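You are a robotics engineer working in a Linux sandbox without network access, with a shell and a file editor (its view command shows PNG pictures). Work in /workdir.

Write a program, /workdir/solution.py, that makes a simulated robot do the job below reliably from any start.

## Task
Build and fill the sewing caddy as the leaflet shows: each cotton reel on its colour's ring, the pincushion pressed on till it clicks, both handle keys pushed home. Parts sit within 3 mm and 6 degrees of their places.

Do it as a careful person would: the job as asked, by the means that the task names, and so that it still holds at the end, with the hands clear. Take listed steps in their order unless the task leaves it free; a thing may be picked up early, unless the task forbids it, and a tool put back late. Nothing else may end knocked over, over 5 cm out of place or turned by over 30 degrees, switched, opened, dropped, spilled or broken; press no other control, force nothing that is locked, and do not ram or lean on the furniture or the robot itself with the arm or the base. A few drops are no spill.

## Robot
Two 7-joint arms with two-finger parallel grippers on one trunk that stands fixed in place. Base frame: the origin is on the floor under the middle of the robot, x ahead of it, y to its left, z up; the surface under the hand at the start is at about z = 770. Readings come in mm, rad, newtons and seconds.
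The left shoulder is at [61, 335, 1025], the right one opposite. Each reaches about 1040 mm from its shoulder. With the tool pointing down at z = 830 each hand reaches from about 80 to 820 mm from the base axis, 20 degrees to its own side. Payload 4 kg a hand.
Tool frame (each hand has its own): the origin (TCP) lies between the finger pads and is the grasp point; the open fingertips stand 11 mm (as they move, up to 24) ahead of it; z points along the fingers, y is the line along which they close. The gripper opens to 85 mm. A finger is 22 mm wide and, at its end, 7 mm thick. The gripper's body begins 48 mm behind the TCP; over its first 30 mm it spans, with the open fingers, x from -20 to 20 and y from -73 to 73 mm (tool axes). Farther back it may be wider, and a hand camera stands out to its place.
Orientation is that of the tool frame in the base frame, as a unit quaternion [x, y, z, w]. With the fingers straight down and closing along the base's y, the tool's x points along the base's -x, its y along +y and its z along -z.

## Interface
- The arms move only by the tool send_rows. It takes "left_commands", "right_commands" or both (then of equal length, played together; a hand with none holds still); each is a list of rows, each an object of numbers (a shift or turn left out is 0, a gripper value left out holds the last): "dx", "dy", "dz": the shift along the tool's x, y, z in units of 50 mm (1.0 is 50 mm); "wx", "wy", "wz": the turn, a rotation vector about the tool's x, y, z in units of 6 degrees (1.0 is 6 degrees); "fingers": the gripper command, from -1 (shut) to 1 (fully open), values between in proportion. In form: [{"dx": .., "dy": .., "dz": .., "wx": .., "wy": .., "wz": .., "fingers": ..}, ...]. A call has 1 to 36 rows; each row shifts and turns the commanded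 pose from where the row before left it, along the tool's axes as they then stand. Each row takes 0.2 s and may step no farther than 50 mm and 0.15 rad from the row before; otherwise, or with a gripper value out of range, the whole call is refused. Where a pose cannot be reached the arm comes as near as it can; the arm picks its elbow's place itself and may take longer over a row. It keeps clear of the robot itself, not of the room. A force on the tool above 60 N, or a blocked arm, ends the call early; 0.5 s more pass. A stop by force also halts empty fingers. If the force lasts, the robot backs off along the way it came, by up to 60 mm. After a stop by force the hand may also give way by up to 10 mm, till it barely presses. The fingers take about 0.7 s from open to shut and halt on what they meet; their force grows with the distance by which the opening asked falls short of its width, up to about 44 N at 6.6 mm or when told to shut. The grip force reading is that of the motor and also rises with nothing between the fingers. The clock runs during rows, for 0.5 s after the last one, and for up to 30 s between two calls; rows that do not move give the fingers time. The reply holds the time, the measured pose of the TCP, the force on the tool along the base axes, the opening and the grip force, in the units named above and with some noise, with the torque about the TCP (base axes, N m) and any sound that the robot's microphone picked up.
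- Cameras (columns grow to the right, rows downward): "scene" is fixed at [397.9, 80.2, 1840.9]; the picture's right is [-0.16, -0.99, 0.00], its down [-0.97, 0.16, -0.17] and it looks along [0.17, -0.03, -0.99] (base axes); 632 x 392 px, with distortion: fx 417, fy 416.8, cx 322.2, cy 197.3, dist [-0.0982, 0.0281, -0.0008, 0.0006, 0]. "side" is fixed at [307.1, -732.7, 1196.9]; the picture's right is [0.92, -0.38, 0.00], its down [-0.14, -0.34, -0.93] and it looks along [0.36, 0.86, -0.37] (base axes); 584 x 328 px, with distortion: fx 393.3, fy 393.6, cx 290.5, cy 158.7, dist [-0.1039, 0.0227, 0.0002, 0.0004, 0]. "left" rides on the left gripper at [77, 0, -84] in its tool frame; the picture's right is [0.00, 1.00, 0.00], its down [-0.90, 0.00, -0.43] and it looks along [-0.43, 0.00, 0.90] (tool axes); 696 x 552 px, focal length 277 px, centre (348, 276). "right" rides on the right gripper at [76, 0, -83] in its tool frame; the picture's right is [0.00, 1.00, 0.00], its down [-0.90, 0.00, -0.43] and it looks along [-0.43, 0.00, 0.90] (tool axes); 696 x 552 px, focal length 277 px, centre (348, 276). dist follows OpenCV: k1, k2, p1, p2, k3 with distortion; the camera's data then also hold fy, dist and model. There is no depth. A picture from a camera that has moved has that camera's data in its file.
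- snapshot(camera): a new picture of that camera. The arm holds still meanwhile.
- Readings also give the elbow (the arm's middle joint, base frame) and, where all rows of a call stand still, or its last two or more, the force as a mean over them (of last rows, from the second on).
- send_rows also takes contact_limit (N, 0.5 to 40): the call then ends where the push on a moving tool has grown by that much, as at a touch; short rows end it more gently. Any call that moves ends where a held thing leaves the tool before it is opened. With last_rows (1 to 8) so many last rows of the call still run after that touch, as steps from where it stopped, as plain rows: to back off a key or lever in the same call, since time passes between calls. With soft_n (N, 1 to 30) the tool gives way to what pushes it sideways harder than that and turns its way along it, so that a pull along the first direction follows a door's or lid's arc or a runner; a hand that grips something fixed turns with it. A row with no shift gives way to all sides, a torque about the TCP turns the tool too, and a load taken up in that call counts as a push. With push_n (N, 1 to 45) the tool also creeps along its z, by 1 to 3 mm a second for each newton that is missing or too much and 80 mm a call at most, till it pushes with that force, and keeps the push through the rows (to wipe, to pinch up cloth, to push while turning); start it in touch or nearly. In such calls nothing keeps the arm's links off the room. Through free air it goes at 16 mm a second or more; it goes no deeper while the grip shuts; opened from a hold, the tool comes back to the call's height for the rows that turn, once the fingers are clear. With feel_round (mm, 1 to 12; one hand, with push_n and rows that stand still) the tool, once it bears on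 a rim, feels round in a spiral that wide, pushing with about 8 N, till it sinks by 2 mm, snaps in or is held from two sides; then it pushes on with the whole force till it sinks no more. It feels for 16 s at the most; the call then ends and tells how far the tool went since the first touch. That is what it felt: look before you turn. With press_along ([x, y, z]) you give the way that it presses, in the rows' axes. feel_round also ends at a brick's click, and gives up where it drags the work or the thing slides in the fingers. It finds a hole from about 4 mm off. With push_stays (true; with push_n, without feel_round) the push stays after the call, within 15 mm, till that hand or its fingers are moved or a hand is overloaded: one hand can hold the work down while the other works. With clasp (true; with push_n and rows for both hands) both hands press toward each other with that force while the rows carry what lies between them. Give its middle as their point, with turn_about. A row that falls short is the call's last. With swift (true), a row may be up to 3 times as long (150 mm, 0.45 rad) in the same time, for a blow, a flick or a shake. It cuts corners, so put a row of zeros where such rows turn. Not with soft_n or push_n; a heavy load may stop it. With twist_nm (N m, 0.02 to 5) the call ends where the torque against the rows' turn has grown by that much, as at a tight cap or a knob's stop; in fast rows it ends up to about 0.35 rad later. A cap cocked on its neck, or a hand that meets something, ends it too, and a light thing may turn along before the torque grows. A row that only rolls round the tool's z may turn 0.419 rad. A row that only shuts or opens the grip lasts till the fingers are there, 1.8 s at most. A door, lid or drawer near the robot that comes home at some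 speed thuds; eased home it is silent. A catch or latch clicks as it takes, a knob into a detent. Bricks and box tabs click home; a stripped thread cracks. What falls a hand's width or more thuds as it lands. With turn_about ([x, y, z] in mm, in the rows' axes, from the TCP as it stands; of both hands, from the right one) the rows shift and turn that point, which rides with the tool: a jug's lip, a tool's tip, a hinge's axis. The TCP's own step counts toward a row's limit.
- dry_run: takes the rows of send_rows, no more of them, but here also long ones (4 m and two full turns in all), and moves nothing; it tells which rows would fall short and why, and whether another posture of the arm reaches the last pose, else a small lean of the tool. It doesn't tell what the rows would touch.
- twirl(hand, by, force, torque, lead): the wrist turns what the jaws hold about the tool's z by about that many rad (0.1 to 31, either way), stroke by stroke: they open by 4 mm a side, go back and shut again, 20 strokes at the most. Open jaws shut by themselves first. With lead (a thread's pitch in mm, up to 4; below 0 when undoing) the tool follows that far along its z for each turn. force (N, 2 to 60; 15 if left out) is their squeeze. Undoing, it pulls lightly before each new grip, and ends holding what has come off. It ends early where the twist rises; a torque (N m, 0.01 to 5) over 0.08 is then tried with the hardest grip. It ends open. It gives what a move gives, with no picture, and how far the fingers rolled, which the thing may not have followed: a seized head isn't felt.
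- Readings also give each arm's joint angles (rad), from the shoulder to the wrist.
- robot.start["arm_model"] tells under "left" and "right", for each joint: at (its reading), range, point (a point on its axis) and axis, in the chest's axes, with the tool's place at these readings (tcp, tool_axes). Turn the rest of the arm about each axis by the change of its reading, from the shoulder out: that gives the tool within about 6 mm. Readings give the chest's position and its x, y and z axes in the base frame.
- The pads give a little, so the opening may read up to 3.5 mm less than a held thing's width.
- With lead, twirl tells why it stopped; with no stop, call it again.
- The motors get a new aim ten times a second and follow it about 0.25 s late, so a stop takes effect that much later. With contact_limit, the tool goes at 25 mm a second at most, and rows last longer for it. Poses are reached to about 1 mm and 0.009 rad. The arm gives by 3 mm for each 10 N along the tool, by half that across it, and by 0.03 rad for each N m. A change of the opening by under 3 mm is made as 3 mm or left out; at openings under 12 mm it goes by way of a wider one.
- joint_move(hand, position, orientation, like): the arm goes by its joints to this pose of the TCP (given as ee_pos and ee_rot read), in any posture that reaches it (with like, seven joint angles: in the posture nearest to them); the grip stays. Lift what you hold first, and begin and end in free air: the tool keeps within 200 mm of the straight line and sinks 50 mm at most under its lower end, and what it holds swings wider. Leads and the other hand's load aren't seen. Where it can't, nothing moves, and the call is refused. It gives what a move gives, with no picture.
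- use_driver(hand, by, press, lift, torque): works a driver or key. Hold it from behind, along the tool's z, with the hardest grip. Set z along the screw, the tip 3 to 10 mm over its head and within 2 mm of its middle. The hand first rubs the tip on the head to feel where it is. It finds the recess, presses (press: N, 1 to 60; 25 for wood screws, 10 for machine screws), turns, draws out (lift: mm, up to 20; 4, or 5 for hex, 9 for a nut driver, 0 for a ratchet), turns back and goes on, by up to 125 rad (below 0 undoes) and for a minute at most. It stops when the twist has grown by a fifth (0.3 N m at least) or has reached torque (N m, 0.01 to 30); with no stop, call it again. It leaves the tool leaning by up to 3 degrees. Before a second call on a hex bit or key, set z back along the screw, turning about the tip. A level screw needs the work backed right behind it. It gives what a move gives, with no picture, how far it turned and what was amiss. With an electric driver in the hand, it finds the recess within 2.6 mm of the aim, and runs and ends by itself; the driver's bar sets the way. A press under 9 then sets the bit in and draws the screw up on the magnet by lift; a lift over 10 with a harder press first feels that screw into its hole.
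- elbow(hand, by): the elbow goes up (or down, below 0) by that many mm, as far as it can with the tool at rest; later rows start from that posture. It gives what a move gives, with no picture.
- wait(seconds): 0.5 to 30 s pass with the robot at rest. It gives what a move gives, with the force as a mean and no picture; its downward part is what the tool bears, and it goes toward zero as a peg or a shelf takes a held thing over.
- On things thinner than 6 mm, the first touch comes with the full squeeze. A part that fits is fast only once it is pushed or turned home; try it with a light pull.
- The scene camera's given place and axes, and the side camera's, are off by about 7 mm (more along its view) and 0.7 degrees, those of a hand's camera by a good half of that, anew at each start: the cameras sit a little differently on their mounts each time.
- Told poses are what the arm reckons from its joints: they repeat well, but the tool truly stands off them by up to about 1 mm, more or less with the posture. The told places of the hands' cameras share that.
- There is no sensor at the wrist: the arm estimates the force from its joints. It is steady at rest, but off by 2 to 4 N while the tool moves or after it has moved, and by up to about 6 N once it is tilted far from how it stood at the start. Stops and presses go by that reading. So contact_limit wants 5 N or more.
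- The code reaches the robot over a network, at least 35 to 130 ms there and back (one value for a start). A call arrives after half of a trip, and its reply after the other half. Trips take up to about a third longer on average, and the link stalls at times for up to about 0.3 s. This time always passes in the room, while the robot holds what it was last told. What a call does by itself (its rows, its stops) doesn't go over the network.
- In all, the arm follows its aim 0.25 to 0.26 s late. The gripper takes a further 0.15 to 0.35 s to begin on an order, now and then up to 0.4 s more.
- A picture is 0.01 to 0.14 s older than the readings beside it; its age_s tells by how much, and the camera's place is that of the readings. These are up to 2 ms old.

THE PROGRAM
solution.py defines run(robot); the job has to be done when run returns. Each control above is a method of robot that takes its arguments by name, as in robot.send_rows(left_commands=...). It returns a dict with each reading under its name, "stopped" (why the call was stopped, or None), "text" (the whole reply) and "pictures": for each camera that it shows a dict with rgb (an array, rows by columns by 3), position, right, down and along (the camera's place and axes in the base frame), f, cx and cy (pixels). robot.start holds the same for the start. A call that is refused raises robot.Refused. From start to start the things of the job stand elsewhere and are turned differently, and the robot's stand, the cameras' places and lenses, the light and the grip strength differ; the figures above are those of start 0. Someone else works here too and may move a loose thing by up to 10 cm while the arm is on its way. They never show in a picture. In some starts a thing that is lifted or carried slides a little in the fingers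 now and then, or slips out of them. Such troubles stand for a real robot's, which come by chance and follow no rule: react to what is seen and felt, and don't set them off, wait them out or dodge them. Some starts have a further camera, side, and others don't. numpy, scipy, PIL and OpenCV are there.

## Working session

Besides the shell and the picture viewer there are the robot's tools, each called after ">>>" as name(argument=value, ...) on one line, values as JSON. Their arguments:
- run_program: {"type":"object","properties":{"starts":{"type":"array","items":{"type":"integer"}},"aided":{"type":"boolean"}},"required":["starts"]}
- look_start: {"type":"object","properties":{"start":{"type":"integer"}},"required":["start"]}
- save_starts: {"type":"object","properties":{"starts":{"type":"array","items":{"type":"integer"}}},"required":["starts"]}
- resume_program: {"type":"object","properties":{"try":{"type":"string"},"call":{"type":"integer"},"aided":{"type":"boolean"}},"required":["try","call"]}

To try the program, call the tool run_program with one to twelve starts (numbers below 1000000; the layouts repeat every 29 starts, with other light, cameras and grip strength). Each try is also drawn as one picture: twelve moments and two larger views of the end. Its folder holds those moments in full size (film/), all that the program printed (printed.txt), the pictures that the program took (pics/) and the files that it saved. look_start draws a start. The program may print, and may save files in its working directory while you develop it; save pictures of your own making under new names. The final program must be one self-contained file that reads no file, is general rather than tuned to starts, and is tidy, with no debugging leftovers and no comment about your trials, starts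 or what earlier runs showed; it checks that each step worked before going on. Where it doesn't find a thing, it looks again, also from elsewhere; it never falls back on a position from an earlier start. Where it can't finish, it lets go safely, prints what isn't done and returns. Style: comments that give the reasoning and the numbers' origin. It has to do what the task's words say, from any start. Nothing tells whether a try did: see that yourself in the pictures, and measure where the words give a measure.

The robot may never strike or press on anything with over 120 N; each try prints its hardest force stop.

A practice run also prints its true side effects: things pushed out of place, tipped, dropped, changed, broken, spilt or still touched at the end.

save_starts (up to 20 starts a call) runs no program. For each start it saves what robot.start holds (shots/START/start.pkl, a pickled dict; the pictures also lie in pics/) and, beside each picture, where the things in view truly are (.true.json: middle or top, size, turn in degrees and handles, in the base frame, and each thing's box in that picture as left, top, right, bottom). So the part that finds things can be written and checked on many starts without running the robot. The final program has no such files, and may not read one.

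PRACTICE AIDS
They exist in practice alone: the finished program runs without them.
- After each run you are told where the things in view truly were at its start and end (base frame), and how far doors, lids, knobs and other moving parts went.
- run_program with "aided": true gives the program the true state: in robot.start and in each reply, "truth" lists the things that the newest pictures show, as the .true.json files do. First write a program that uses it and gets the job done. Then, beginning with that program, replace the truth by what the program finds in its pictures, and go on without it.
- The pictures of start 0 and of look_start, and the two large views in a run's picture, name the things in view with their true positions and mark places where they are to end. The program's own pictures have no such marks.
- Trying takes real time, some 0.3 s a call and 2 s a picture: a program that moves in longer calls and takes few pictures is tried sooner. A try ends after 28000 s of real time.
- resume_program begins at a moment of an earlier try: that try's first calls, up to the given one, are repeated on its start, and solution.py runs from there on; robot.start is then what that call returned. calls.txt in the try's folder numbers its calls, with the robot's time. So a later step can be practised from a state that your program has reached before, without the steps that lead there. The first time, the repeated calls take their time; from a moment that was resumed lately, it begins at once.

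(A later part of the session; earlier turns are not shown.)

>>> run_program(starts=[50,56,57,61,62,63,64,65,66,67])

```text
start 50: the program ran to its end; ended at 1319 s after 667 calls; force stops 0; side effects: none; picture: runs/017_start50/film.png
truly, at the start (base frame, mm): sewing caddy base middle [650.0, -29.0, 795.0], turned 14.0 degrees; caddy divider middle [672.0, 345.0, 802.0], turned -92.0 degrees; caddy upright middle [789.0, 400.0, 845.0], turned -169.0 degrees; handle key middle [584.0, 348.0, 803.0], turned -2.0 degrees; caddy divider middle [670.0, 285.0, 802.0], turned -92.0 degrees; caddy upright middle [760.0, 281.0, 851.0], turned -92.0 degrees; handle key middle [582.0, 288.0, 803.0], turned -2.0 degrees; caddy handle bar middle [672.0, 207.0, 812.0], turned -2.0 degrees; spool pin middle [684.0, -234.0, 817.0], turned -79.0 degrees; red cotton reel middle [643.0, -364.0, 820.0], turned -79.0 degrees; spool pin middle [692.0, -275.0, 817.0], turned -79.0 degrees; yellow cotton reel middle [564.0, -270.0, 820.0], turned -79.0 degrees; spool pin middle [700.0, -317.0, 817.0], turned -79.0 degrees; green cotton reel middle [591.0, -411.0, 820.0], turned -79.0 degrees; spool pin middle [708.0, -358.0, 817.0], turned -79.0 degrees; blue cotton reel middle [630.0, -294.0, 820.0], turned -79.0 degrees
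truly, at the end (base frame, mm): sewing caddy base middle [650.0, -29.0, 795.0], turned 14.0 degrees; caddy divider middle [623.0, -74.0, 805.0], turned -166.0 degrees; caddy upright middle [531.0, -59.0, 855.0], turned -166.0 degrees; handle key middle [533.0, -59.0, 919.0], turned -166.0 degrees; caddy divider middle [694.0, -56.0, 805.0], turned -166.0 degrees; caddy upright middle [768.0, 1.0, 855.0], turned 14.0 degrees; handle key middle [765.0, 0.0, 920.0], turned 14.0 degrees; caddy handle bar middle [650.0, -29.0, 906.0], turned 14.0 degrees; spool pin middle [731.0, 40.0, 824.0], turned -62.0 degrees; red cotton reel middle [546.0, -7.0, 832.0], turned -45.0 degrees; spool pin middle [684.0, 28.0, 824.0], turned -45.0 degrees; yellow cotton reel middle [591.0, 4.0, 832.0], turned -56.0 degrees; spool pin middle [639.0, 16.0, 825.0], turned -46.0 degrees; green cotton reel middle [639.0, 17.0, 832.0], turned -38.0 degrees; spool pin middle [693.0, -352.0, 828.0], turned -81.0 degrees; blue cotton reel middle [684.0, 29.0, 832.0], turned -15.0 degrees
Trouble: the thimble slipped out of the right hand
Trouble: the pin slipped out of the right hand
Trouble: no hand can take the pin as it lies
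Trouble: no hand can take the pin as it lies
Trouble: no hand can take the pin as it lies
Trouble: the upright slipped out of the left hand
Trouble: the upright slipped out of the left hand
Trouble: the handle bar slipped out of the left hand
Trouble: the key slipped out of the right hand
Not done: pin

start 56: the program ran to its end; ended at 1244 s after 601 calls; force stops 0; side effects: none; picture: runs/017_start56/film.png
truly, at the start (base frame, mm): sewing caddy base middle [629.0, 1.0, 795.0], turned -138.0 degrees; caddy divider middle [719.0, 397.0, 802.0], turned -95.0 degrees; caddy upright middle [808.0, 390.0, 851.0], turned -95.0 degrees; handle key middle [631.0, 404.0, 803.0], turned -5.0 degrees; caddy divider middle [714.0, 337.0, 802.0], turned -95.0 degrees; caddy upright middle [804.0, 330.0, 851.0], turned -95.0 degrees; handle key middle [626.0, 344.0, 803.0], turned -5.0 degrees; caddy handle bar middle [713.0, 259.0, 812.0], turned -5.0 degrees; spool pin middle [714.0, -203.0, 817.0], turned -75.0 degrees; red cotton reel middle [681.0, -336.0, 820.0], turned -75.0 degrees; spool pin middle [724.0, -244.0, 817.0], turned -75.0 degrees; yellow cotton reel middle [596.0, -247.0, 820.0], turned -75.0 degrees; spool pin middle [735.0, -285.0, 817.0], turned -75.0 degrees; green cotton reel middle [632.0, -386.0, 820.0], turned -75.0 degrees; spool pin middle [746.0, -325.0, 817.0], turned -75.0 degrees; blue cotton reel middle [663.0, -266.0, 820.0], turned -75.0 degrees
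truly, at the end (base frame, mm): sewing caddy base middle [629.0, 1.0, 795.0], turned -138.0 degrees; caddy divider middle [631.0, 52.0, 805.0], turned -138.0 degrees; caddy upright middle [719.0, 83.0, 855.0], turned -138.0 degrees; handle key middle [631.0, 404.0, 803.0], turned -5.0 degrees; caddy divider middle [577.0, 4.0, 805.0], turned -138.0 degrees; caddy upright middle [748.0, 169.0, 800.0], turned -94.0 degrees; handle key middle [626.0, 344.0, 803.0], turned -5.0 degrees; caddy handle bar middle [713.0, 259.0, 812.0], turned -4.0 degrees; spool pin middle [589.0, -98.0, 824.0], turned -75.0 degrees; red cotton reel middle [731.0, 31.0, 832.0], turned -76.0 degrees; spool pin middle [624.0, -66.0, 825.0], turned 168.0 degrees; yellow cotton reel middle [696.0, -1.0, 832.0], turned -89.0 degrees; spool pin middle [660.0, -34.0, 824.0], turned -57.0 degrees; green cotton reel middle [661.0, -33.0, 832.0], turned -49.0 degrees; spool pin middle [696.0, -1.0, 824.0], turned -33.0 degrees; blue cotton reel middle [623.0, -66.0, 832.0], turned -49.0 degrees
Trouble: the ribbon spool slipped out of the right hand
Trouble: the pincushion slipped out of the right hand
Trouble: the pin slipped out of the right hand
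Trouble: the pin slipped out of the right hand
Trouble: the pin isn't where it was
Trouble: no hand can take the pin as it lies
Trouble: the pin slipped out of the right hand
Trouble: the pin slipped out of the right hand
Trouble: the pin slipped out of the right hand
Trouble: no hand can take the pin as it lies
Trouble: the upright slipped out of the left hand
Trouble: there is no place to put the upright
Trouble: there is no place to put the upright
Trouble: there is no place to put the upright
Stopped: the step with the upright can't be finished
Not done: upright, handle bar, key, key

start 57: the program ran to its end; ended at 13175 s after 5965 calls; force stops 1, the hardest at 60 N; side effects: none; picture: runs/017_start57/film.png
truly, at the start (base frame, mm): sewing caddy base middle [559.0, 32.0, 795.0], turned -135.0 degrees; caddy divider middle [648.0, 387.0, 802.0], turned -88.0 degrees; caddy upright middle [622.0, 479.0, 845.0], turned 114.0 degrees; handle key middle [560.0, 383.0, 803.0], turned 2.0 degrees; caddy divider middle [651.0, 327.0, 802.0], turned -88.0 degrees; caddy upright middle [740.0, 331.0, 851.0], turned -88.0 degrees; handle key middle [563.0, 323.0, 803.0], turned 2.0 degrees; caddy handle bar middle [659.0, 250.0, 812.0], turned 2.0 degrees; spool pin middle [658.0, -188.0, 817.0], turned -79.0 degrees; red cotton reel middle [617.0, -318.0, 820.0], turned -79.0 degrees; spool pin middle [666.0, -229.0, 817.0], turned -79.0 degrees; yellow cotton reel middle [537.0, -224.0, 820.0], turned -79.0 degrees; spool pin middle [674.0, -271.0, 817.0], turned -79.0 degrees; green cotton reel middle [565.0, -365.0, 820.0], turned -79.0 degrees; spool pin middle [682.0, -312.0, 817.0], turned -79.0 degrees; blue cotton reel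 middle [603.0, -248.0, 820.0], turned -79.0 degrees
truly, at the end (base frame, mm): sewing caddy base middle [489.0, -9.0, 798.0], turned -138.0 degrees; caddy divider middle [491.0, 42.0, 807.0], turned -138.0 degrees; caddy upright middle [579.0, 75.0, 857.0], turned -138.0 degrees; handle key middle [576.0, 74.0, 921.0], turned 42.0 degrees; caddy divider middle [438.0, -5.0, 807.0], turned -138.0 degrees; caddy upright middle [398.0, -89.0, 860.0], turned -138.0 degrees; handle key middle [399.0, -87.0, 924.0], turned -138.0 degrees; caddy handle bar middle [488.0, -6.0, 909.0], turned 42.0 degrees; spool pin middle [524.0, -140.0, 773.0], turned -39.0 degrees; red cotton reel middle [680.0, 42.0, 796.0], turned -39.0 degrees; spool pin middle [602.0, -24.0, 773.0], turned -60.0 degrees; yellow cotton reel middle [537.0, -224.0, 820.0], turned -78.0 degrees; spool pin middle [411.0, -95.0, 773.0], turned -147.0 degrees; green cotton reel middle [414.0, -184.0, 784.0], turned -152.0 degrees; spool pin middle [578.0, -29.0, 773.0], turned -58.0 degrees; blue cotton reel middle [576.0, -79.0, 784.0], turned 22.0 degrees
ase is nowhere to be seen
Trouble: the base is nowhere to be seen
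Trouble: the base is nowhere to be seen
Trouble: the base is nowhere to be seen
Trouble: the base is nowhere to be seen
Trouble: the base is nowhere to be seen
Trouble: the base is nowhere to be seen
Trouble: the base is nowhere to be seen
Trouble: the base is nowhere to be seen
Trouble: the base is nowhere to be seen
Trouble: the base is nowhere to be seen
Trouble: the base is nowhere to be seen
Trouble: the base is nowhere to be seen
Trouble: the base is nowhere to be seen
Trouble: the base is nowhere to be seen
Trouble: the base is nowhere to be seen
Trouble: the base is nowhere to be seen
Trouble: the base is nowhere to be seen
Trouble: the base is nowhere to be seen
Trouble: the base is nowhere to be seen
Trouble: the base is nowhere to be seen
Trouble: the base is nowhere to be seen
Trouble: the base is nowhere to be seen
Trouble: the base is nowhere to be seen
Trouble: the base is nowhere to be seen
Trouble: the base is nowhere to be seen
Trouble: the base is nowhere to be seen
Trouble: the base is nowhere to be seen
Trouble: the base is nowhere to be seen
Trouble: the base is nowhere to be seen
Trouble: the base is nowhere to be seen
Trouble: the base is nowhere to be seen
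Trouble: the base is nowhere to be seen
Trouble: the base is nowhere to be seen
Trouble: the base is nowhere to be seen
Trouble: the base is nowhere to be seen
Trouble: the base is nowhere to be seen
Trouble: the base is nowhere to be seen
Trouble: the base is nowhere to be seen
Trouble: the base is nowhere to be seen
Trouble: the base is nowhere to be seen
Trouble: the upright slipped out of the left hand
Trouble: the upright met something over its seat
Trouble: the upright met something over its seat
Trouble: the upright met something over its seat
Trouble: the upright met something over its seat
Trouble: the base is nowhere to be seen
Trouble: the base is nowhere to be seen
Trouble: the base is nowhere to be seen
Trouble: the base is nowhere to be seen
Trouble: the base is nowhere to be seen
Trouble: the upright isn't where it was
Trouble: the left hand was stopped on its way: stopped in row 2 (left hand): the force on the tool passed its limit at 60 N (the readings are from after the stop); the commanded pose is now the measured one
Trouble: the left hand fell short of where it was to go
Trouble: no hand can take the upright as it lies
Not done: pincushion, pin, pin, pin, pin, pin, reel, reel, reel, reel, reel

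start 61: the program ran to its end; ended at 2106 s after 813 calls; force stops 0; side effects: none; picture: runs/017_start61/film.png
truly, at the start (base frame, mm): sewing caddy base middle [630.0, 5.0, 795.0], turned -35.0 degrees; caddy divider middle [628.0, 392.0, 802.0], turned -94.0 degrees; caddy upright middle [678.0, 453.0, 845.0], turned -53.0 degrees; handle key middle [540.0, 398.0, 803.0], turned -4.0 degrees; caddy divider middle [624.0, 332.0, 802.0], turned -94.0 degrees; caddy upright middle [714.0, 326.0, 851.0], turned -94.0 degrees; handle key middle [536.0, 338.0, 803.0], turned -4.0 degrees; caddy handle bar middle [624.0, 254.0, 812.0], turned -4.0 degrees; spool pin middle [699.0, -198.0, 817.0], turned -91.0 degrees; red cotton reel middle [632.0, -317.0, 820.0], turned -91.0 degrees; spool pin middle [698.0, -240.0, 817.0], turned -91.0 degrees; yellow cotton reel middle [574.0, -208.0, 820.0], turned -91.0 degrees; spool pin middle [698.0, -282.0, 817.0], turned -91.0 degrees; green cotton reel middle [572.0, -352.0, 820.0], turned -91.0 degrees; spool pin middle [697.0, -324.0, 817.0], turned -91.0 degrees; blue cotton reel middle [633.0, -245.0, 820.0], turned -91.0 degrees
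truly, at the end (base frame, mm): sewing caddy base middle [630.0, 5.0, 795.0], turned -35.0 degrees; caddy divider middle [580.0, -5.0, 805.0], turned -35.0 degrees; caddy upright middle [530.0, 74.0, 855.0], turned -35.0 degrees; handle key middle [540.0, 398.0, 803.0], turned -4.0 degrees; caddy divider middle [639.0, -46.0, 805.0], turned -35.0 degrees; caddy upright middle [730.0, -65.0, 855.0], turned 145.0 degrees; handle key middle [536.0, 338.0, 803.0], turned -4.0 degrees; caddy handle bar middle [630.0, 58.0, 873.0], turned -29.0 degrees; spool pin middle [736.0, -11.0, 824.0], turned -75.0 degrees; red cotton reel middle [579.0, 98.0, 832.0], turned -65.0 degrees; spool pin middle [696.0, 16.0, 824.0], turned -84.0 degrees; yellow cotton reel middle [617.0, 71.0, 832.0], turned -56.0 degrees; spool pin middle [657.0, 42.0, 824.0], turned -54.0 degrees; green cotton reel middle [656.0, 42.0, 832.0], turned -35.0 degrees; spool pin middle [618.0, 71.0, 824.0], turned -55.0 degrees; blue cotton reel middle [696.0, 16.0, 832.0], turned 161.0 degrees
Trouble: the divider slipped out of the left hand
Trouble: the thimble slipped out of the right hand
Trouble: the pincushion slipped out of the left hand
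Trouble: the pin slipped out of the right hand
Trouble: the reel slipped out of the right hand
Trouble: the left hand fell short of where it was to go
Trouble: the upright slipped out of the left hand
Trouble: the handle bar slipped out of the left hand
Trouble: the handle bar is nowhere to be seen
Trouble: the handle bar is nowhere to be seen
Trouble: the handle bar is nowhere to be seen
Stopped: the step with the handle bar can't be finished
Not done: handle bar, key, key

start 62: the program ran to its end; ended at 1611 s after 645 calls; force stops 0; side effects: none; picture: runs/017_start62/film.png
truly, at the start (base frame, mm): sewing caddy base middle [650.0, 26.0, 795.0], turned 41.0 degrees; caddy divider middle [679.0, 389.0, 802.0], turned -89.0 degrees; caddy upright middle [716.0, 454.0, 845.0], turned 140.0 degrees; handle key middle [591.0, 387.0, 803.0], turned 1.0 degrees; caddy divider middle [681.0, 329.0, 802.0], turned -89.0 degrees; caddy upright middle [771.0, 331.0, 851.0], turned -89.0 degrees; handle key middle [593.0, 327.0, 803.0], turned 1.0 degrees; caddy handle bar middle [688.0, 251.0, 812.0], turned 1.0 degrees; spool pin middle [711.0, -180.0, 817.0], turned -73.0 degrees; red cotton reel middle [684.0, -314.0, 820.0], turned -73.0 degrees; spool pin middle [723.0, -220.0, 817.0], turned -73.0 degrees; yellow cotton reel middle [595.0, -228.0, 820.0], turned -73.0 degrees; spool pin middle [735.0, -260.0, 817.0], turned -73.0 degrees; green cotton reel middle [637.0, -366.0, 820.0], turned -73.0 degrees; spool pin middle [747.0, -300.0, 817.0], turned -73.0 degrees; blue cotton reel middle [662.0, -245.0, 820.0], turned -73.0 degrees
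truly, at the end (base frame, mm): sewing caddy base middle [650.0, 26.0, 795.0], turned 41.0 degrees; caddy divider middle [647.0, -25.0, 805.0], turned 41.0 degrees; caddy upright middle [558.0, -54.0, 855.0], turned 41.0 degrees; handle key middle [591.0, 387.0, 803.0], turned 1.0 degrees; caddy divider middle [702.0, 22.0, 805.0], turned -140.0 degrees; caddy upright middle [857.0, 341.0, 776.0], turned 132.0 degrees; handle key middle [593.0, 327.0, 803.0], turned 1.0 degrees; caddy handle bar middle [688.0, 252.0, 812.0], turned 0.0 degrees; spool pin middle [656.0, 93.0, 824.0], turned -78.0 degrees; red cotton reel middle [548.0, -1.0, 832.0], turned -40.0 degrees; spool pin middle [701.0, -86.0, 773.0], turned 0.0 degrees; yellow cotton reel middle [584.0, 32.0, 832.0], turned -49.0 degrees; spool pin middle [620.0, 62.0, 825.0], turned -49.0 degrees; green cotton reel middle [621.0, 63.0, 832.0], turned -40.0 degrees; spool pin middle [584.0, 31.0, 825.0], turned -49.0 degrees; blue cotton reel middle [656.0, 93.0, 832.0], turned -30.0 degrees
Trouble: the divider slipped out of the left hand
Trouble: the ribbon spool slipped out of the right hand
Trouble: the thimble slipped out of the right hand
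Trouble: the pincushion slipped out of the left hand
Trouble: the pin slipped out of the right hand
Trouble: the upright slipped out of the left hand
Trouble: no hand can take the upright as it lies
Trouble: the upright slipped out of the left hand
Trouble: no hand can take the upright as it lies
Trouble: the upright is nowhere to be seen
Stopped: the step with the upright can't be finished
Not done: upright, handle bar, key, key

start 63: the program ran to its end; ended at 1406 s after 753 calls; force stops 0; side effects: none; picture: runs/017_start63/film.png
truly, at the start (base frame, mm): sewing caddy base middle [562.0, 130.0, 795.0], turned -58.0 degrees; caddy divider middle [656.0, 508.0, 802.0], turned -105.0 degrees; caddy upright middle [743.0, 484.0, 851.0], turned -105.0 degrees; handle key middle [571.0, 531.0, 803.0], turned -15.0 degrees; caddy divider middle [640.0, 450.0, 802.0], turned -105.0 degrees; caddy upright middle [727.0, 426.0, 851.0], turned -105.0 degrees; handle key middle [555.0, 473.0, 803.0], turned -15.0 degrees; caddy handle bar middle [624.0, 373.0, 812.0], turned -15.0 degrees; spool pin middle [659.0, -86.0, 817.0], turned -90.0 degrees; red cotton reel middle [593.0, -206.0, 820.0], turned -90.0 degrees; spool pin middle [658.0, -128.0, 817.0], turned -90.0 degrees; yellow cotton reel middle [533.0, -98.0, 820.0], turned -90.0 degrees; spool pin middle [658.0, -170.0, 817.0], turned -90.0 degrees; green cotton reel middle [533.0, -242.0, 820.0], turned -90.0 degrees; spool pin middle [658.0, -212.0, 817.0], turned -90.0 degrees; blue cotton reel middle [593.0, -134.0, 820.0], turned -90.0 degrees
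truly, at the end (base frame, mm): sewing caddy base middle [562.0, 130.0, 795.0], turned -58.0 degrees; caddy divider middle [512.0, 142.0, 805.0], turned -58.0 degrees; caddy upright middle [498.0, 234.0, 855.0], turned -58.0 degrees; handle key middle [498.0, 232.0, 919.0], turned 122.0 degrees; caddy divider middle [550.0, 80.0, 805.0], turned -58.0 degrees; caddy upright middle [626.0, 26.0, 855.0], turned -58.0 degrees; handle key middle [624.0, 28.0, 919.0], turned -58.0 degrees; caddy handle bar middle [562.0, 130.0, 906.0], turned -59.0 degrees; spool pin middle [652.0, 73.0, 825.0], turned -78.0 degrees; red cotton reel middle [551.0, 237.0, 832.0], turned -100.0 degrees; spool pin middle [627.0, 114.0, 824.0], turned -68.0 degrees; yellow cotton reel middle [576.0, 195.0, 832.0], turned -69.0 degrees; spool pin middle [602.0, 155.0, 824.0], turned -78.0 degrees; green cotton reel middle [602.0, 156.0, 832.0], turned -86.0 degrees; spool pin middle [576.0, 196.0, 824.0], turned 97.0 degrees; blue cotton reel middle [626.0, 113.0, 832.0], turned -69.0 degrees
Trouble: the ribbon spool slipped out of the left hand
Trouble: the thimble slipped out of the left hand
Trouble: the pincushion slipped out of the left hand
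Trouble: the pin slipped out of the right hand
Trouble: the pin won't go home
Trouble: the fingers closed to 0.0 mm on the pin
Trouble: the reel slipped out of the left hand
Trouble: the upright slipped out of the left hand
The caddy is built and filled.

start 64: the program ran to its end; ended at 1046 s after 603 calls; force stops 0; side effects: none; picture: runs/017_start64/film.png
truly, at the start (base frame, mm): sewing caddy base middle [555.0, 62.0, 795.0], turned 17.0 degrees; caddy divider middle [685.0, 434.0, 802.0], turned -107.0 degrees; caddy upright middle [771.0, 408.0, 851.0], turned -107.0 degrees; handle key middle [601.0, 460.0, 803.0], turned -17.0 degrees; caddy divider middle [668.0, 377.0, 802.0], turned -107.0 degrees; caddy upright middle [754.0, 350.0, 851.0], turned -107.0 degrees; handle key middle [584.0, 403.0, 803.0], turned -17.0 degrees; caddy handle bar middle [649.0, 301.0, 812.0], turned -17.0 degrees; spool pin middle [748.0, -174.0, 817.0], turned -84.0 degrees; red cotton reel middle [696.0, -300.0, 820.0], turned -84.0 degrees; spool pin middle [753.0, -216.0, 817.0], turned -84.0 degrees; yellow cotton reel middle [625.0, -199.0, 820.0], turned -84.0 degrees; spool pin middle [757.0, -258.0, 817.0], turned -84.0 degrees; green cotton reel middle [640.0, -342.0, 820.0], turned -84.0 degrees; spool pin middle [761.0, -300.0, 817.0], turned -84.0 degrees; blue cotton reel middle [689.0, -229.0, 820.0], turned -84.0 degrees
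truly, at the end (base frame, mm): sewing caddy base middle [541.0, 53.0, 795.0], turned 13.0 degrees; caddy divider middle [515.0, 9.0, 805.0], turned -167.0 degrees; caddy upright middle [422.0, 25.0, 855.0], turned -167.0 degrees; handle key middle [425.0, 25.0, 919.0], turned -167.0 degrees; caddy divider middle [584.0, 25.0, 805.0], turned -167.0 degrees; caddy upright middle [660.0, 81.0, 855.0], turned -167.0 degrees; handle key middle [657.0, 80.0, 920.0], turned 13.0 degrees; caddy handle bar middle [541.0, 53.0, 906.0], turned 13.0 degrees; spool pin middle [624.0, 121.0, 824.0], turned -67.0 degrees; red cotton reel middle [438.0, 78.0, 832.0], turned -47.0 degrees; spool pin middle [577.0, 110.0, 824.0], turned -58.0 degrees; yellow cotton reel middle [484.0, 87.0, 832.0], turned -65.0 degrees; spool pin middle [531.0, 98.0, 824.0], turned -47.0 degrees; green cotton reel middle [532.0, 98.0, 832.0], turned -30.0 degrees; spool pin middle [484.0, 88.0, 824.0], turned -47.0 degrees; blue cotton reel middle [577.0, 109.0, 832.0], turned -57.0 degrees
Trouble: the ribbon spool slipped out of the right hand
Trouble: the reel slipped out of the right hand
Trouble: the left hand fell short of where it was to go
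Trouble: the left hand fell short of where it was to go
Trouble: the key slipped out of the left hand
The caddy is built and filled.

start 65: the program ran to its end; ended at 1625 s after 762 calls; force stops 0; side effects: none; picture: runs/017_start65/film.png
truly, at the start (base frame, mm): sewing caddy base middle [677.0, 107.0, 795.0], turned 152.0 degrees; caddy divider middle [679.0, 506.0, 802.0], turned -90.0 degrees; caddy upright middle [667.0, 565.0, 845.0], turned 85.0 degrees; handle key middle [591.0, 506.0, 803.0], turned 0.0 degrees; caddy divider middle [680.0, 446.0, 802.0], turned -90.0 degrees; caddy upright middle [770.0, 447.0, 851.0], turned -90.0 degrees; handle key middle [592.0, 446.0, 803.0], turned 0.0 degrees; caddy handle bar middle [685.0, 368.0, 812.0], turned 0.0 degrees; spool pin middle [655.0, -87.0, 817.0], turned -65.0 degrees; red cotton reel middle [646.0, -223.0, 820.0], turned -65.0 degrees; spool pin middle [672.0, -125.0, 817.0], turned -65.0 degrees; yellow cotton reel middle [546.0, -151.0, 820.0], turned -65.0 degrees; spool pin middle [690.0, -163.0, 817.0], turned -65.0 degrees; green cotton reel middle [607.0, -281.0, 820.0], turned -65.0 degrees; spool pin middle [708.0, -201.0, 817.0], turned -65.0 degrees; blue cotton reel middle [616.0, -158.0, 820.0], turned -65.0 degrees
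truly, at the end (base frame, mm): sewing caddy base middle [677.0, 107.0, 795.0], turned 152.0 degrees; caddy divider middle [727.0, 123.0, 805.0], turned -28.0 degrees; caddy upright middle [785.0, 50.0, 855.0], turned -28.0 degrees; handle key middle [782.0, 52.0, 919.0], turned -28.0 degrees; caddy divider middle [680.0, 446.0, 802.0], turned -90.0 degrees; caddy upright middle [570.0, 165.0, 855.0], turned -28.0 degrees; handle key middle [572.0, 164.0, 919.0], turned 152.0 degrees; caddy handle bar middle [677.0, 107.0, 906.0], turned -28.0 degrees; spool pin middle [571.0, 111.0, 825.0], turned -46.0 degrees; red cotton reel middle [740.0, 21.0, 832.0], turned 26.0 degrees; spool pin middle [612.0, 89.0, 825.0], turned -41.0 degrees; yellow cotton reel middle [698.0, 44.0, 832.0], turned -48.0 degrees; spool pin middle [656.0, 66.0, 824.0], turned -47.0 degrees; green cotton reel middle [657.0, 66.0, 832.0], turned -51.0 degrees; spool pin middle [698.0, 43.0, 824.0], turned -47.0 degrees; blue cotton reel middle [612.0, 89.0, 832.0], turned -47.0 degrees
Trouble: the divider slipped out of the left hand
Trouble: there is no clear way for the right hand
Trouble: there is no clear way for the right hand
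Trouble: there is no clear way for the right hand
Trouble: there is no clear way for the right hand
Trouble: there is no clear way for the right hand
Trouble: there is no clear way for the right hand
Trouble: there is no clear way for the right hand
Trouble: there is no clear way for the right hand
Trouble: there is no clear way for the right hand
Trouble: there is no clear way for the right hand
Trouble: there is no clear way for the right hand
Trouble: there is no clear way for the right hand
Trouble: there is no clear way for the right hand
Trouble: there is no clear way for the right hand
Trouble: there is no clear way for the right hand
Trouble: there is no clear way for the right hand
Trouble: there is no clear way for the right hand
Trouble: there is no clear way for the right hand
Trouble: there is no clear way for the right hand
Trouble: there is no clear way for the right hand
Trouble: there is no clear way for the right hand
Trouble: there is no clear way for the right hand
Trouble: there is no clear way for the right hand
Trouble: there is no clear way for the right hand
Trouble: there is no clear way for the right hand
Trouble: there is no clear way for the right hand
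Trouble: there is no clear way for the right hand
Trouble: there is no clear way for the right hand
Trouble: there is no clear way for the right hand
Trouble: there is no clear way for the right hand
Trouble: the ribbon spool slipped out of the right hand
Trouble: the thimble slipped out of the left hand
Trouble: the pin slipped out of the right hand
Trouble: the pin isn't where it was
Trouble: no hand can take the pin as it lies
Trouble: the pin isn't where it was
Trouble: the reel slipped out of the right hand
Trouble: the reel slipped out of the right hand
Not done: divider

start 66: the program ran to its end; ended at 1091 s after 626 calls; force stops 0; side effects: none; picture: runs/017_start66/film.png
truly, at the start (base frame, mm): sewing caddy base middle [550.0, 33.0, 795.0], turned 51.0 degrees; caddy divider middle [611.0, 402.0, 802.0], turned -92.0 degrees; caddy upright middle [701.0, 399.0, 851.0], turned -92.0 degrees; handle key middle [523.0, 405.0, 803.0], turned -2.0 degrees; caddy divider middle [609.0, 342.0, 802.0], turned -92.0 degrees; caddy upright middle [699.0, 339.0, 851.0], turned -92.0 degrees; handle key middle [521.0, 345.0, 803.0], turned -2.0 degrees; caddy handle bar middle [611.0, 264.0, 812.0], turned -2.0 degrees; spool pin middle [774.0, -205.0, 817.0], turned -100.0 degrees; red cotton reel middle [690.0, -313.0, 820.0], turned -100.0 degrees; spool pin middle [767.0, -247.0, 817.0], turned -100.0 degrees; yellow cotton reel middle [648.0, -196.0, 820.0], turned -100.0 degrees; spool pin middle [760.0, -288.0, 817.0], turned -100.0 degrees; green cotton reel middle [625.0, -338.0, 820.0], turned -100.0 degrees; spool pin middle [753.0, -329.0, 817.0], turned -100.0 degrees; blue cotton reel middle [702.0, -242.0, 820.0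], turned -100.0 degrees
truly, at the end (base frame, mm): sewing caddy base middle [550.0, 34.0, 795.0], turned 51.0 degrees; caddy divider middle [556.0, -18.0, 805.0], turned -129.0 degrees; caddy upright middle [475.0, -62.0, 855.0], turned -129.0 degrees; handle key middle [476.0, -60.0, 919.0], turned -129.0 degrees; caddy divider middle [601.0, 39.0, 805.0], turned -129.0 degrees; caddy upright middle [626.0, 129.0, 855.0], turned -128.0 degrees; handle key middle [624.0, 126.0, 919.0], turned 52.0 degrees; caddy handle bar middle [551.0, 33.0, 906.0], turned 52.0 degrees; spool pin middle [574.0, 138.0, 825.0], turned -69.0 degrees; red cotton reel middle [455.0, -12.0, 832.0], turned -66.0 degrees; spool pin middle [543.0, 101.0, 824.0], turned -55.0 degrees; yellow cotton reel middle [484.0, 25.0, 832.0], turned -68.0 degrees; spool pin middle [513.0, 63.0, 824.0], turned -59.0 degrees; green cotton reel middle [514.0, 63.0, 832.0], turned -60.0 degrees; spool pin middle [483.0, 26.0, 824.0], turned -59.0 degrees; blue cotton reel middle [544.0, 100.0, 832.0], turned -68.0 degrees
Trouble: the ribbon spool slipped out of the right hand
Trouble: the pincushion slipped out of the right hand
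Trouble: the pin slipped out of the right hand
Trouble: the reel slipped out of the right hand
Trouble: the upright slipped out of the left hand
Trouble: the key slipped out of the left hand
The caddy is built and filled.

start 67: the program ran to its end; ended at 563 s after 270 calls; force stops 0; side effects: sc cushion is still touched; picture: runs/017_start67/film.png
truly, at the start (base frame, mm): sewing caddy base middle [643.0, -19.0, 795.0], turned -14.0 degrees; caddy divider middle [629.0, 382.0, 802.0], turned -92.0 degrees; caddy upright middle [619.0, 479.0, 845.0], turned 154.0 degrees; handle key middle [541.0, 385.0, 803.0], turned -2.0 degrees; caddy divider middle [627.0, 322.0, 802.0], turned -92.0 degrees; caddy upright middle [717.0, 319.0, 851.0], turned -92.0 degrees; handle key middle [539.0, 325.0, 803.0], turned -2.0 degrees; caddy handle bar middle [629.0, 244.0, 812.0], turned -2.0 degrees; spool pin middle [760.0, -196.0, 817.0], turned -90.0 degrees; red cotton reel middle [695.0, -316.0, 820.0], turned -90.0 degrees; spool pin middle [760.0, -238.0, 817.0], turned -90.0 degrees; yellow cotton reel middle [635.0, -208.0, 820.0], turned -90.0 degrees; spool pin middle [760.0, -280.0, 817.0], turned -90.0 degrees; green cotton reel middle [635.0, -352.0, 820.0], turned -90.0 degrees; spool pin middle [760.0, -322.0, 817.0], turned -90.0 degrees; blue cotton reel middle [695.0, -244.0, 820.0], turned -90.0 degrees
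truly, at the end (base frame, mm): sewing caddy base middle [643.0, -19.0, 795.0], turned -14.0 degrees; caddy divider middle [599.0, -45.0, 805.0], turned 166.0 degrees; caddy upright middle [619.0, 479.0, 845.0], turned 154.0 degrees; handle key middle [541.0, 385.0, 803.0], turned -2.0 degrees; caddy divider middle [669.0, -63.0, 805.0], turned 166.0 degrees; caddy upright middle [717.0, 319.0, 851.0], turned -92.0 degrees; handle key middle [539.0, 325.0, 803.0], turned -2.0 degrees; caddy handle bar middle [629.0, 244.0, 812.0], turned -2.0 degrees; spool pin middle [760.0, -196.0, 817.0], turned -90.0 degrees; red cotton reel middle [695.0, -316.0, 820.0], turned -90.0 degrees; spool pin middle [760.0, -238.0, 817.0], turned -90.0 degrees; yellow cotton reel middle [635.0, -208.0, 820.0], turned -90.0 degrees; spool pin middle [760.0, -280.0, 817.0], turned -90.0 degrees; green cotton reel middle [635.0, -352.0, 820.0], turned -90.0 degrees; spool pin middle [760.0, -322.0, 817.0], turned -90.0 degrees; blue cotton reel middle [695.0, -244.0, 820.0], turned -90.0 degrees
Trouble: the divider slipped out of the left hand
Trouble: the ribbon spool slipped out of the right hand
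Trouble: the thimble slipped out of the right hand
Trouble: no hand can take the thimble as it lies
Trouble: no hand can take the thimble as it lies
Trouble: no hand can take the thimble as it lies
Trouble: the pincushion slipped out of the right hand
Trouble: the pincushion met something over its seat
Trouble: the pincushion met something over its seat
Trouble: the pincushion met something over its seat
Trouble: the pincushion met something over its seat
^^^^^^^^^^^^^^^^^^^^^
    output = tuple(x.copy() for x in output)
    output = tuple(x.copy() for x in output)
                   ~~~~~~^^
numpy._core._exceptions._ArrayMemoryError: Unable to allocate 267. GiB for an array with shape (189397, 189397, 1) and data type float64
```

```bash
cd /workdir; grep -n "Traceback" -A24 runs/017_start67/log.txt | grep -v '\^\^\|~~' | cut -c1-170; W=170 ./L 17 67 'TROUBLE|SPOT|plan|=====|DROPP|line_up pinc|DOWN pinc|blocker' | tail -32
```

```text
424:Traceback (most recent call last):
425-  File "solution.py", line 2105, in run
426-    try: _run(_Counted(robot))
428-  File "solution.py", line 2023, in run
429-    job.build()
431-  File "solution.py", line 1991, in build
432-    self.complete(part)
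434-  File "solution.py", line 1956, in complete
435-    self.deliver(held)
437-  File "solution.py", line 1780, in deliver
438-    self.line_up(arm, part, target.seated)
440-  File "solution.py", line 1651, in line_up
441-    found = self.in_hand(arm, part, views)
442-  File "solution.py", line 1623, in in_hand
443-    for pose in search(some, [part], pads, inverse(pads) @ part.pose, (21, 21), 1.5, range(-60, 61, 3), 5)]
445-  File "solution.py", line 605, in search
446-    grid = np.stack(np.meshgrid(*[np.arange(-n, n + 1) * step for n in cells + border], 0, indexing="ij"), -1)
265:SPOT thimble 6.2 0.50/119 (612.98 -60.28 799.02 | 91.65 -0.00 -0.00) 1 None
266:blocker None
267:TROUBLE no hand can take the thimble as it lies call 169
268:===== thimble
281:SPOT thimble 5.7 0.50/123 (613.11 -59.55 799.53 | 92.36 -1.99 -0.00) 1 None
282:blocker None
283:TROUBLE no hand can take the thimble as it lies call 177
285:===== pincushion
286:plan pincushion right tilt 15 w 43 cost 1.0 head -20 
300:DROPPING pincushion 6
304:TROUBLE the pincushion slipped out of the right hand call 188
317:SPOT pincushion 9.7 0.54/257 (564.05 -48.92 819.17 | 9.31 5.76 1.21) 0 None
318:plan pincushion left tilt 10 w 43 cost 0.8 head -41 
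337:line_up pincushion base (642.77 -20.11 805.73 | -14.31 -0.10 0.04) [0.91/374, 0.89/552] held (-1.13 1.23 -0.51 | 22.98 0.01 0.00) [0.49/64, 0.45/44]
344:line_up pincushion base (642.62 -20.37 805.35 | -14.35 0.03 0.06) [0.90/540, 0.92/529] held (1.11 -0.72 -0.19 | 1.42 0.02 0.02) [0.47/63, 0.39/48]
351:line_up pincushion base (642.58 -20.41 805.39 | -14.34 0.03 0.05) [0.90/540, 0.82/608] held (-0.61 -0.45 -0.97 | -12.58 -0.02 -0.08) [0.55/55, 0.61/65]
356:line_up pincushion base (642.79 -19.66 805.59 | -14.18 -0.02 0.08) [0.89/493, 0.82/618] held (0.19 -0.06 0.04 | 1.97 0.01 0.03) [0.55/51, 0.49/50]
362:DOWN pincushion 1 [-0.06  0.27 13.39] short 0
364:TROUBLE the pincushion met something over its seat call 228
369:line_up pincushion base (642.63 -20.13 805.67 | -14.29 -0.00 0.16) [0.88/516, 0.82/617] held (0.35 -0.53 0.08 | 0.62 0.01 0.03) [0.51/51, 0.53/50]
375:DOWN pincushion 2 [-0.4  -0.79 13.62] short 0
377:TROUBLE the pincushion met something over its seat call 237
381:line_up pincushion base (642.69 -19.92 805.33 | -14.23 0.01 0.13) [0.88/514, 0.82/618] held (-0.13 0.39 0.06 | 1.02 0.01 0.03) [0.51/54, 0.52/50]
387:DOWN pincushion 3 [ 0.47 -0.5  13.38] short 0
389:TROUBLE the pincushion met something over its seat call 246
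393:line_up pincushion base (642.47 -20.15 805.57 | -14.29 -0.05 0.11) [0.88/523, 0.82/617] held (0.17 -0.17 0.01 | 0.32 -0.00 0.00) [0.54/56, 0.53/52]
399:DOWN pincushion 4 [-0.34  0.09 13.59] short 0
401:TROUBLE the pincushion met something over its seat call 255
407:line_up pincushion base (642.47 -20.15 805.57 | -14.29 -0.05 0.11) [0.11/5, 0.29/704] held (-0.58 1.57 0.93 | 9.58 -0.01 0.04) [0.49/64, 0.33/59]
411:line_up pincushion base (642.47 -20.15 805.57 | -14.29 -0.05 0.11) [0.14/5, 0.42/535] held (0.80 -0.71 -0.22 | 0.86 -0.03 -0.03) [0.52/61, 0.16/76]
415:line_up pincushion base (642.47 -20.15 805.57 | -14.29 -0.05 0.11) [0.19/5, 0.41/535] held (-3.08 2.64 0.20 | -0.78 0.00 -0.02) [0.03/64, 0.02/80]
421:line_up pincushion base (642.47 -20.15 805.57 | -14.29 -0.05 0.11) [0.25/3, 0.27/389] held (14.66 -12.40 1.05 | -2.20 -0.20 -0.08) [0.00/0, 0.00/0]
```

```bash
cd /workdir && cat src/c_vision.py
```

```text
# ---------------------------------------------------------------- seeing

class Thing:
    """Something with a pose.  It rides on its parent: a rack, the base, a hand or nothing."""

    def __init__(self, name, shape, local, parent=None):
        self.name, self.shape, self.local, self.parent = name, shape, local, parent
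        self.known = False
        self.doubted = False    # a picture missed it, but a second look found it nowhere else

    @property
    def pose(self):
        return self.local if self.parent is None else self.parent.pose @ self.local

    def put(self, pose, parent):
        self.parent = parent
        self.local = pose if parent is None else inverse(parent.pose) @ pose

    def solids(self):
        return self.shape.solids.at(self.pose)

    def skin(self):
        return carry(self.pose, self.shape.skin)

    def middle(self):
        return carry(self.pose, self.shape.middle)


@dataclass
class Sighting:
    """Where the edge samples of one thing were found in one picture."""
    view: "View"
    thing: Thing
    points: np.ndarray      # in the thing's frame
    found: np.ndarray       # pixels
    normals: np.ndarray
    strength: np.ndarray    # 0 where there is no edge, 1 for a clear one


class Camera:
    """A hand camera at a tool pose.  Its own pose has x to the right, y down and z along the view."""

    parent = None

    def __init__(self, arm, tool_pose, robot):
        self.arm, self.tool, self.robot = arm, tool_pose, robot
        self.local = tool_pose @ arm.mount
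        self.focal, self.centre, self.size = arm.lens

    @property
    def pose(self):
        return self.local

    @property
    def eye(self):
        return self.local[:3, 3]

    def project(self, points):
        seen = (points - self.eye) @ self.local[:3, :3]
        return seen[..., :2] / np.maximum(seen[..., 2:], 1) * self.focal + self.centre

    def shows(self, points, solids):
        pixels = self.project(points)
        shown = np.all((pixels > 5) & (pixels < self.size - 6), 1)
        shown[shown] = ~solids.hide(self.eye, points[shown])
        # The robot's outline is a strong edge of its own: keep 1 mm off it.
        shown[shown] = ~self.robot.hide(self.eye, points[shown], grow=1.0)
        return shown

    def visible_edges(self, thing, solids):
        points, ways = thing.shape.samples(thing.pose, self.eye)
        # An edge that points at the camera has no direction in the picture.
        shown = self.shows(points, solids) & (np.abs(np.sum(unit(points - self.eye) * ways, 1)) < 0.97)
        return points[shown], ways[shown]


class View(Camera):
    """The picture that a hand's camera takes now."""

    def __init__(self, arm):
        super().__init__(arm, arm.pose, arm.solids() + arm.other.solids())
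        rgb = arm.robot.snapshot(camera=arm.side)["pictures"][arm.side]["rgb"]
        self.rgb = rgb  #dev
        rgb = np.minimum(rgb / np.percentile(rgb, 99.8), 1).astype(np.float32)
        self.lab = cv2.GaussianBlur(cv2.cvtColor(rgb, cv2.COLOR_RGB2Lab), (0, 0), 0.6)
        keep_view(self)  #dev

    @staticmethod
    def read(image, pixels):
        pixels = pixels.astype(np.float32)
        return cv2.remap(image, pixels[..., 0], pixels[..., 1], cv2.INTER_LINEAR)

    def sight(self, thing, solids, reach):
        """Looks across each edge sample, up to reach pixels either way, for a step in colour."""
        points, ways = self.visible_edges(thing, solids)
        if not len(points):
            return None
        pixels = self.project(points)
        along = unit(self.project(points + 0.1 * ways) - pixels)
        normals = np.column_stack([-along[:, 1], along[:, 0]])
        offsets = np.arange(-reach - 1, reach + 1.01, 0.25)
        across = pixels[:, None] + normals[:, None] * offsets[:, None]
        profile = sum(self.read(self.lab, across + k * along[:, None]) for k in (-1.5, -0.5, 0.5, 1.5))
        slope = np.linalg.norm(profile[:, 6:] - profile[:, :-6], axis=2) / 6    # Lab per pixel
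        before, here, after, offsets = slope[:, :-2], slope[:, 1:-1], slope[:, 2:], offsets[4:-4]
        peaks = np.where((here >= after) & (here > before), here, 0)
        best = np.arange(len(points)), np.argmax(peaks * np.exp(-0.7 * (offsets / reach) ** 2), 1)
        bend = np.minimum(before[best] - 2 * here[best] + after[best], -1e-6)
        offset = offsets[best[1]] + 0.125 * np.clip((before[best] - after[best]) / bend, -1, 1)
        # Wood grain and noise stay under about 1.2 a pixel; a plain edge has 5 or more.
        strength = np.clip((peaks[best] - 1.2) / 4, 0, 1)
        return Sighting(self, thing, carry(inverse(thing.pose), points),
                        pixels + normals * offset[:, None], normals, strength)

    def colour(self, points, solids):
        """The median Lab colour of those of the points that are in sight, or None."""
        points = points[self.shows(points, solids)]
        return np.median(self.read(self.lab, self.project(points)[None])[0], 0) if len(points) > 3 else None

    def edge_field(self, point, blur, known):
        """Each pixel's edge as a vector at twice its angle, so that either contrast counts alike.

        It is blurred by so many mm at the point.  Left out are the known things' own edges and
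        whatever of the robot is nearer than the point.
        """
        depth = carry(inverse(self.pose), point)[2]
        gx, gy = (cv2.Sobel(self.lab, cv2.CV_32F, *order, scale=0.125) for order in ((1, 0), (0, 1)))
        vector = np.dstack([np.sum(gx * gx - gy * gy, 2), np.sum(2 * gx * gy, 2)])
        power = np.linalg.norm(vector, axis=2, keepdims=True)
        vector *= np.clip((np.sqrt(power) - 1) / 4, 0, 1) / (power + 1e-6)
        coarse = np.stack(np.meshgrid(*[np.arange(2, n, 4) for n in self.size]), -1)
        rays = np.dstack([(coarse - self.centre) / self.focal, np.ones(coarse.shape[:2])])
        covered = self.robot.hide(self.eye, carry(self.pose, depth * rays.reshape(-1, 3)), grow=2.0)
        mask = cv2.resize(covered.reshape(coarse.shape[:2]).astype(np.uint8), tuple(self.size))
        solids = solids_of(known)
        for points, ways in (self.visible_edges(thing, solids) for thing in known):
            for a, b in zip(self.project(points - 4 * ways), self.project(points + 4 * ways)):
                cv2.line(mask, tuple(a.round().astype(int)), tuple(b.round().astype(int)), 1, 3)
        vector[mask > 0] = 0
        return cv2.GaussianBlur(vector, (0, 0), max(0.8, blur * self.focal / math.dist(self.eye, point)))

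    def agreement(self, edges, points, ways):
        """How far an edge field has edges along these ways at these points, from -1 to 1."""
        pixels = self.project(points)
        vectors = self.read(edges, pixels)
        x, y = np.moveaxis(unit(self.project(points + ways) - pixels), -1, 0)
        return (vectors[..., 0] * (y * y - x * x) - vectors[..., 1] * 2 * x * y).astype(np.float32)


@dataclass
class Freedom:
    """Lets a fit move things or views together, by about shift (mm) and turn (degrees).

    Both hold for the three axes of pivot, a frame given in the members' own.
    """
    members: list
    shift: tuple
    turn: tuple
    pivot: np.ndarray = field(default_factory=frame)
    moved: np.ndarray = field(default_factory=lambda: np.zeros(6))

    def spread(self):
        return np.concatenate([np.ones(3) * self.shift, np.ones(3) * np.radians(self.turn)]) + 1e-6

    def move(self, step):
        self.moved = self.moved + step
        for member in self.members:
            member.local = member.local @ self.pivot @ twist(step) @ inverse(self.pivot)


def solids_of(things):
    return joined(thing.solids() for thing in things)


def misfit(sighting):
    """The samples' places, their distances (pixels) from the edges and those distances' slopes."""
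    view, normals = sighting.view, sighting.normals
    points = carry(sighting.thing.pose, sighting.points)
    seen = (points - view.eye) @ view.pose[:3, :3]
    errors = np.sum((view.project(points) - sighting.found) * normals, 1)
    slopes = np.column_stack([normals, -np.sum(normals * seen[:, :2], 1) / seen[:, 2]])
    return points, errors, (slopes * view.focal / seen[:, 2:]) @ view.pose[:3, :3].T


def fit(views, things, freedoms, scene, reaches=(4, 2, 1.25)):
    """Moves what the freedoms allow until the things' edges lie on those in the pictures.

    The scene's things may hide edges.
    """
    spread = np.concatenate([freedom.spread() for freedom in freedoms])
    for reach in reaches:
        solids = solids_of(scene)
        sightings = [view.sight(thing, solids, reach) for view in views for thing in things]
        for _ in range(4):
            normal = np.diag(spread ** -2)
            pull = np.concatenate([freedom.moved for freedom in freedoms]) / spread ** 2
            for sighting in filter(None, sightings):
                points, errors, slopes = misfit(sighting)
                jacobian = np.zeros((len(points), len(freedoms), 6))
                for k, freedom in enumerate(freedoms):
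                    for member, sign in ((sighting.view, -1), (sighting.thing, 1), (sighting.thing.parent, 1)):
                        if member in freedom.members:
                            pivot = member.pose @ freedom.pivot
                            jacobian[:, k, :3] += sign * slopes @ pivot[:3, :3]
                            jacobian[:, k, 3:] += sign * np.cross(points - pivot[:3, 3], slopes) @ pivot[:3, :3]
                jacobian = jacobian.reshape(len(points), -1)
                # A sample is good to half a pixel; a Cauchy weight sets stray edges aside.
                weights = sighting.strength / (1 + (errors / (0.3 * reach)) ** 2) / 0.5 ** 2
                normal += (jacobian.T * weights) @ jacobian
                pull += jacobian.T @ (weights * errors)
            for freedom, step in zip(freedoms, -np.linalg.solve(normal, pull).reshape(-1, 6)):
                freedom.move(step)


@dataclass
class Match:
    score: float    # the share of the visible edge samples that the pictures bear out
    count: int      # their number

    @property
    def evidence(self):
        """By how many standard deviations the score beats chance, which gives 0.3 +- 0.4 a sample."""
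        return math.sqrt(self.count) * (self.score - 0.3) / 0.4

    def __repr__(self): return "%.2f/%d" % (self.score, self.count)  #dev


def match(views, things, scene):
    solids = solids_of(scene)
    sightings = filter(None, [view.sight(thing, solids, 1.5) for view in views for thing in things])
    borne = [np.minimum(2 * s.strength, 1) * np.exp(-(misfit(s)[1] / 0.9) ** 2) for s in sightings]
    borne = np.concatenate(borne + [[]])
    return Match(float(borne.mean()) if len(borne) else 0.0, len(borne))


def choose(views, group, poses, scene, *play):
    """Fits group[0] from each of the poses and leaves it at the best; the rest ride on it."""
    thing, best = group[0], None
    for pose in poses:
        thing.put(pose, thing.parent)
        fit(views, group, [Freedom([thing], *play)], scene)
        found = match(views, group, scene)
        if best is None or found.evidence > best[0].evidence:
            best = found, thing.local
    found, thing.local = best
    return found


def lengthwise(thing):
    """The thing's pose shifted along its length, of which its long edges say nothing."""
    along = np.eye(3)[np.argmax(np.ptp(thing.shape.skin, axis=0))]
    return [thing.pose @ frame(*shift * along) for shift in sorted(range(-21, 22, 3), key=abs)]


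def search(fields, group, plane, rest, span, step, yaws, count):
    """The likeliest poses of group[0] as it slides and turns in a plane, the best first.

    The poses tried are plane @ frame(x, y, yaw=yaw) @ rest with x and y within span; the rest of
    the group rides on the first.  The fields are pairs of a view and its edge field.
    """
    thing, before = group[0], group[0].local
    thing.put(plane @ rest, thing.parent)
    radius = max(np.linalg.norm(carry(inverse(plane) @ t.pose, t.shape.skin)[:, :2], axis=1).max() for t in group)
    cells, border = np.ceil(np.array(span) / step).astype(int), math.ceil(radius / step) + 1
    grid = np.stack(np.meshgrid(*[np.arange(-n, n + 1) * step for n in cells + border], 0, indexing="ij"), -1)
    grid = carry(plane, grid[:, :, 0])
    scores = np.zeros((len(yaws), *(2 * cells + 1)), np.float32)
    for view, edges in fields:
        maps = {}
        for score, yaw in zip(scores, yaws):
            thing.put(plane @ frame(yaw=yaw) @ rest, thing.parent)
            points, ways = map(np.vstack, zip(*[t.shape.samples(t.pose, view.eye) for t in group]))
            shown = np.flatnonzero(~solids_of(group).hide(view.eye, points))
            shown = shown[::len(shown) // 250 + 1]
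            places = np.round(carry(inverse(plane), points[shown]) / step).astype(int)
            # One map for each height over the plane and each edge direction; a sample's part in
            # the score of all places is then a shifted copy of its map.
            for (i, j, level), way in zip(places, np.round(3 * ways[shown] @ plane[:3, :3])):
                way = max(tuple(way), tuple(-way))
                if (level, way) not in maps:
                    maps[level, way] = view.agreement(edges, grid + level * step * plane[:3, 2], plane[:3, :3] @ way)
                score += maps[level, way][border + i:, border + j:][:score.shape[0], :score.shape[1]] / len(shown)
    thing.local = before
    poses = []
    for _ in range(count):
        k, i, j = np.unravel_index(np.argmax(scores), scores.shape)
        poses.append(plane @ frame((i - cells[0]) * step, (j - cells[1]) * step, yaw=yaws[k]) @ rest)
        scores[max(k - 2, 0):k + 3, max(i - 3, 0):i + 4, max(j - 3, 0):j + 4] = -np.inf
    return poses


def lean(fields, thing, middle, eye):
    """The best pose for a thing that looks from the eye as it does now, but needn't lie flat.

    Middle is a level frame in the thing's middle.  The ends of its x axis slide along their
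    lines of sight, and the other views tell how far.
    """
    half = np.ptp(carry(inverse(middle), thing.skin())[:, 0]) / 2
    rises = np.arange(-33, 46, 3.0)[:, None]
    near, far = (end + rises * (eye - end) / (eye - end)[2] for end in carry(middle, [(-half, 0, 0), (half, 0, 0)]))
    near, far = np.repeat(near, len(rises), 0), np.tile(far, (len(rises), 1))
    along = unit(far - near)
    across = unit(np.cross(UP, along))
    moves = np.tile(np.eye(4), (len(along), 1, 1))
    moves[:, :3] = np.stack([along, across, np.cross(along, across), (near + far) / 2], -1)
    moves = moves @ inverse(middle)
    turns, scores = moves[:, :3, :3].transpose(0, 2, 1), np.zeros(len(moves))
    for view, edges in fields:
        points, ways = view.visible_edges(thing, thing.solids())
        if len(points):
            scores += view.agreement(edges, points @ turns + moves[:, None, :3, 3], ways @ turns).sum(1)
    return moves[np.argmax(scores)] @ thing.pose
```

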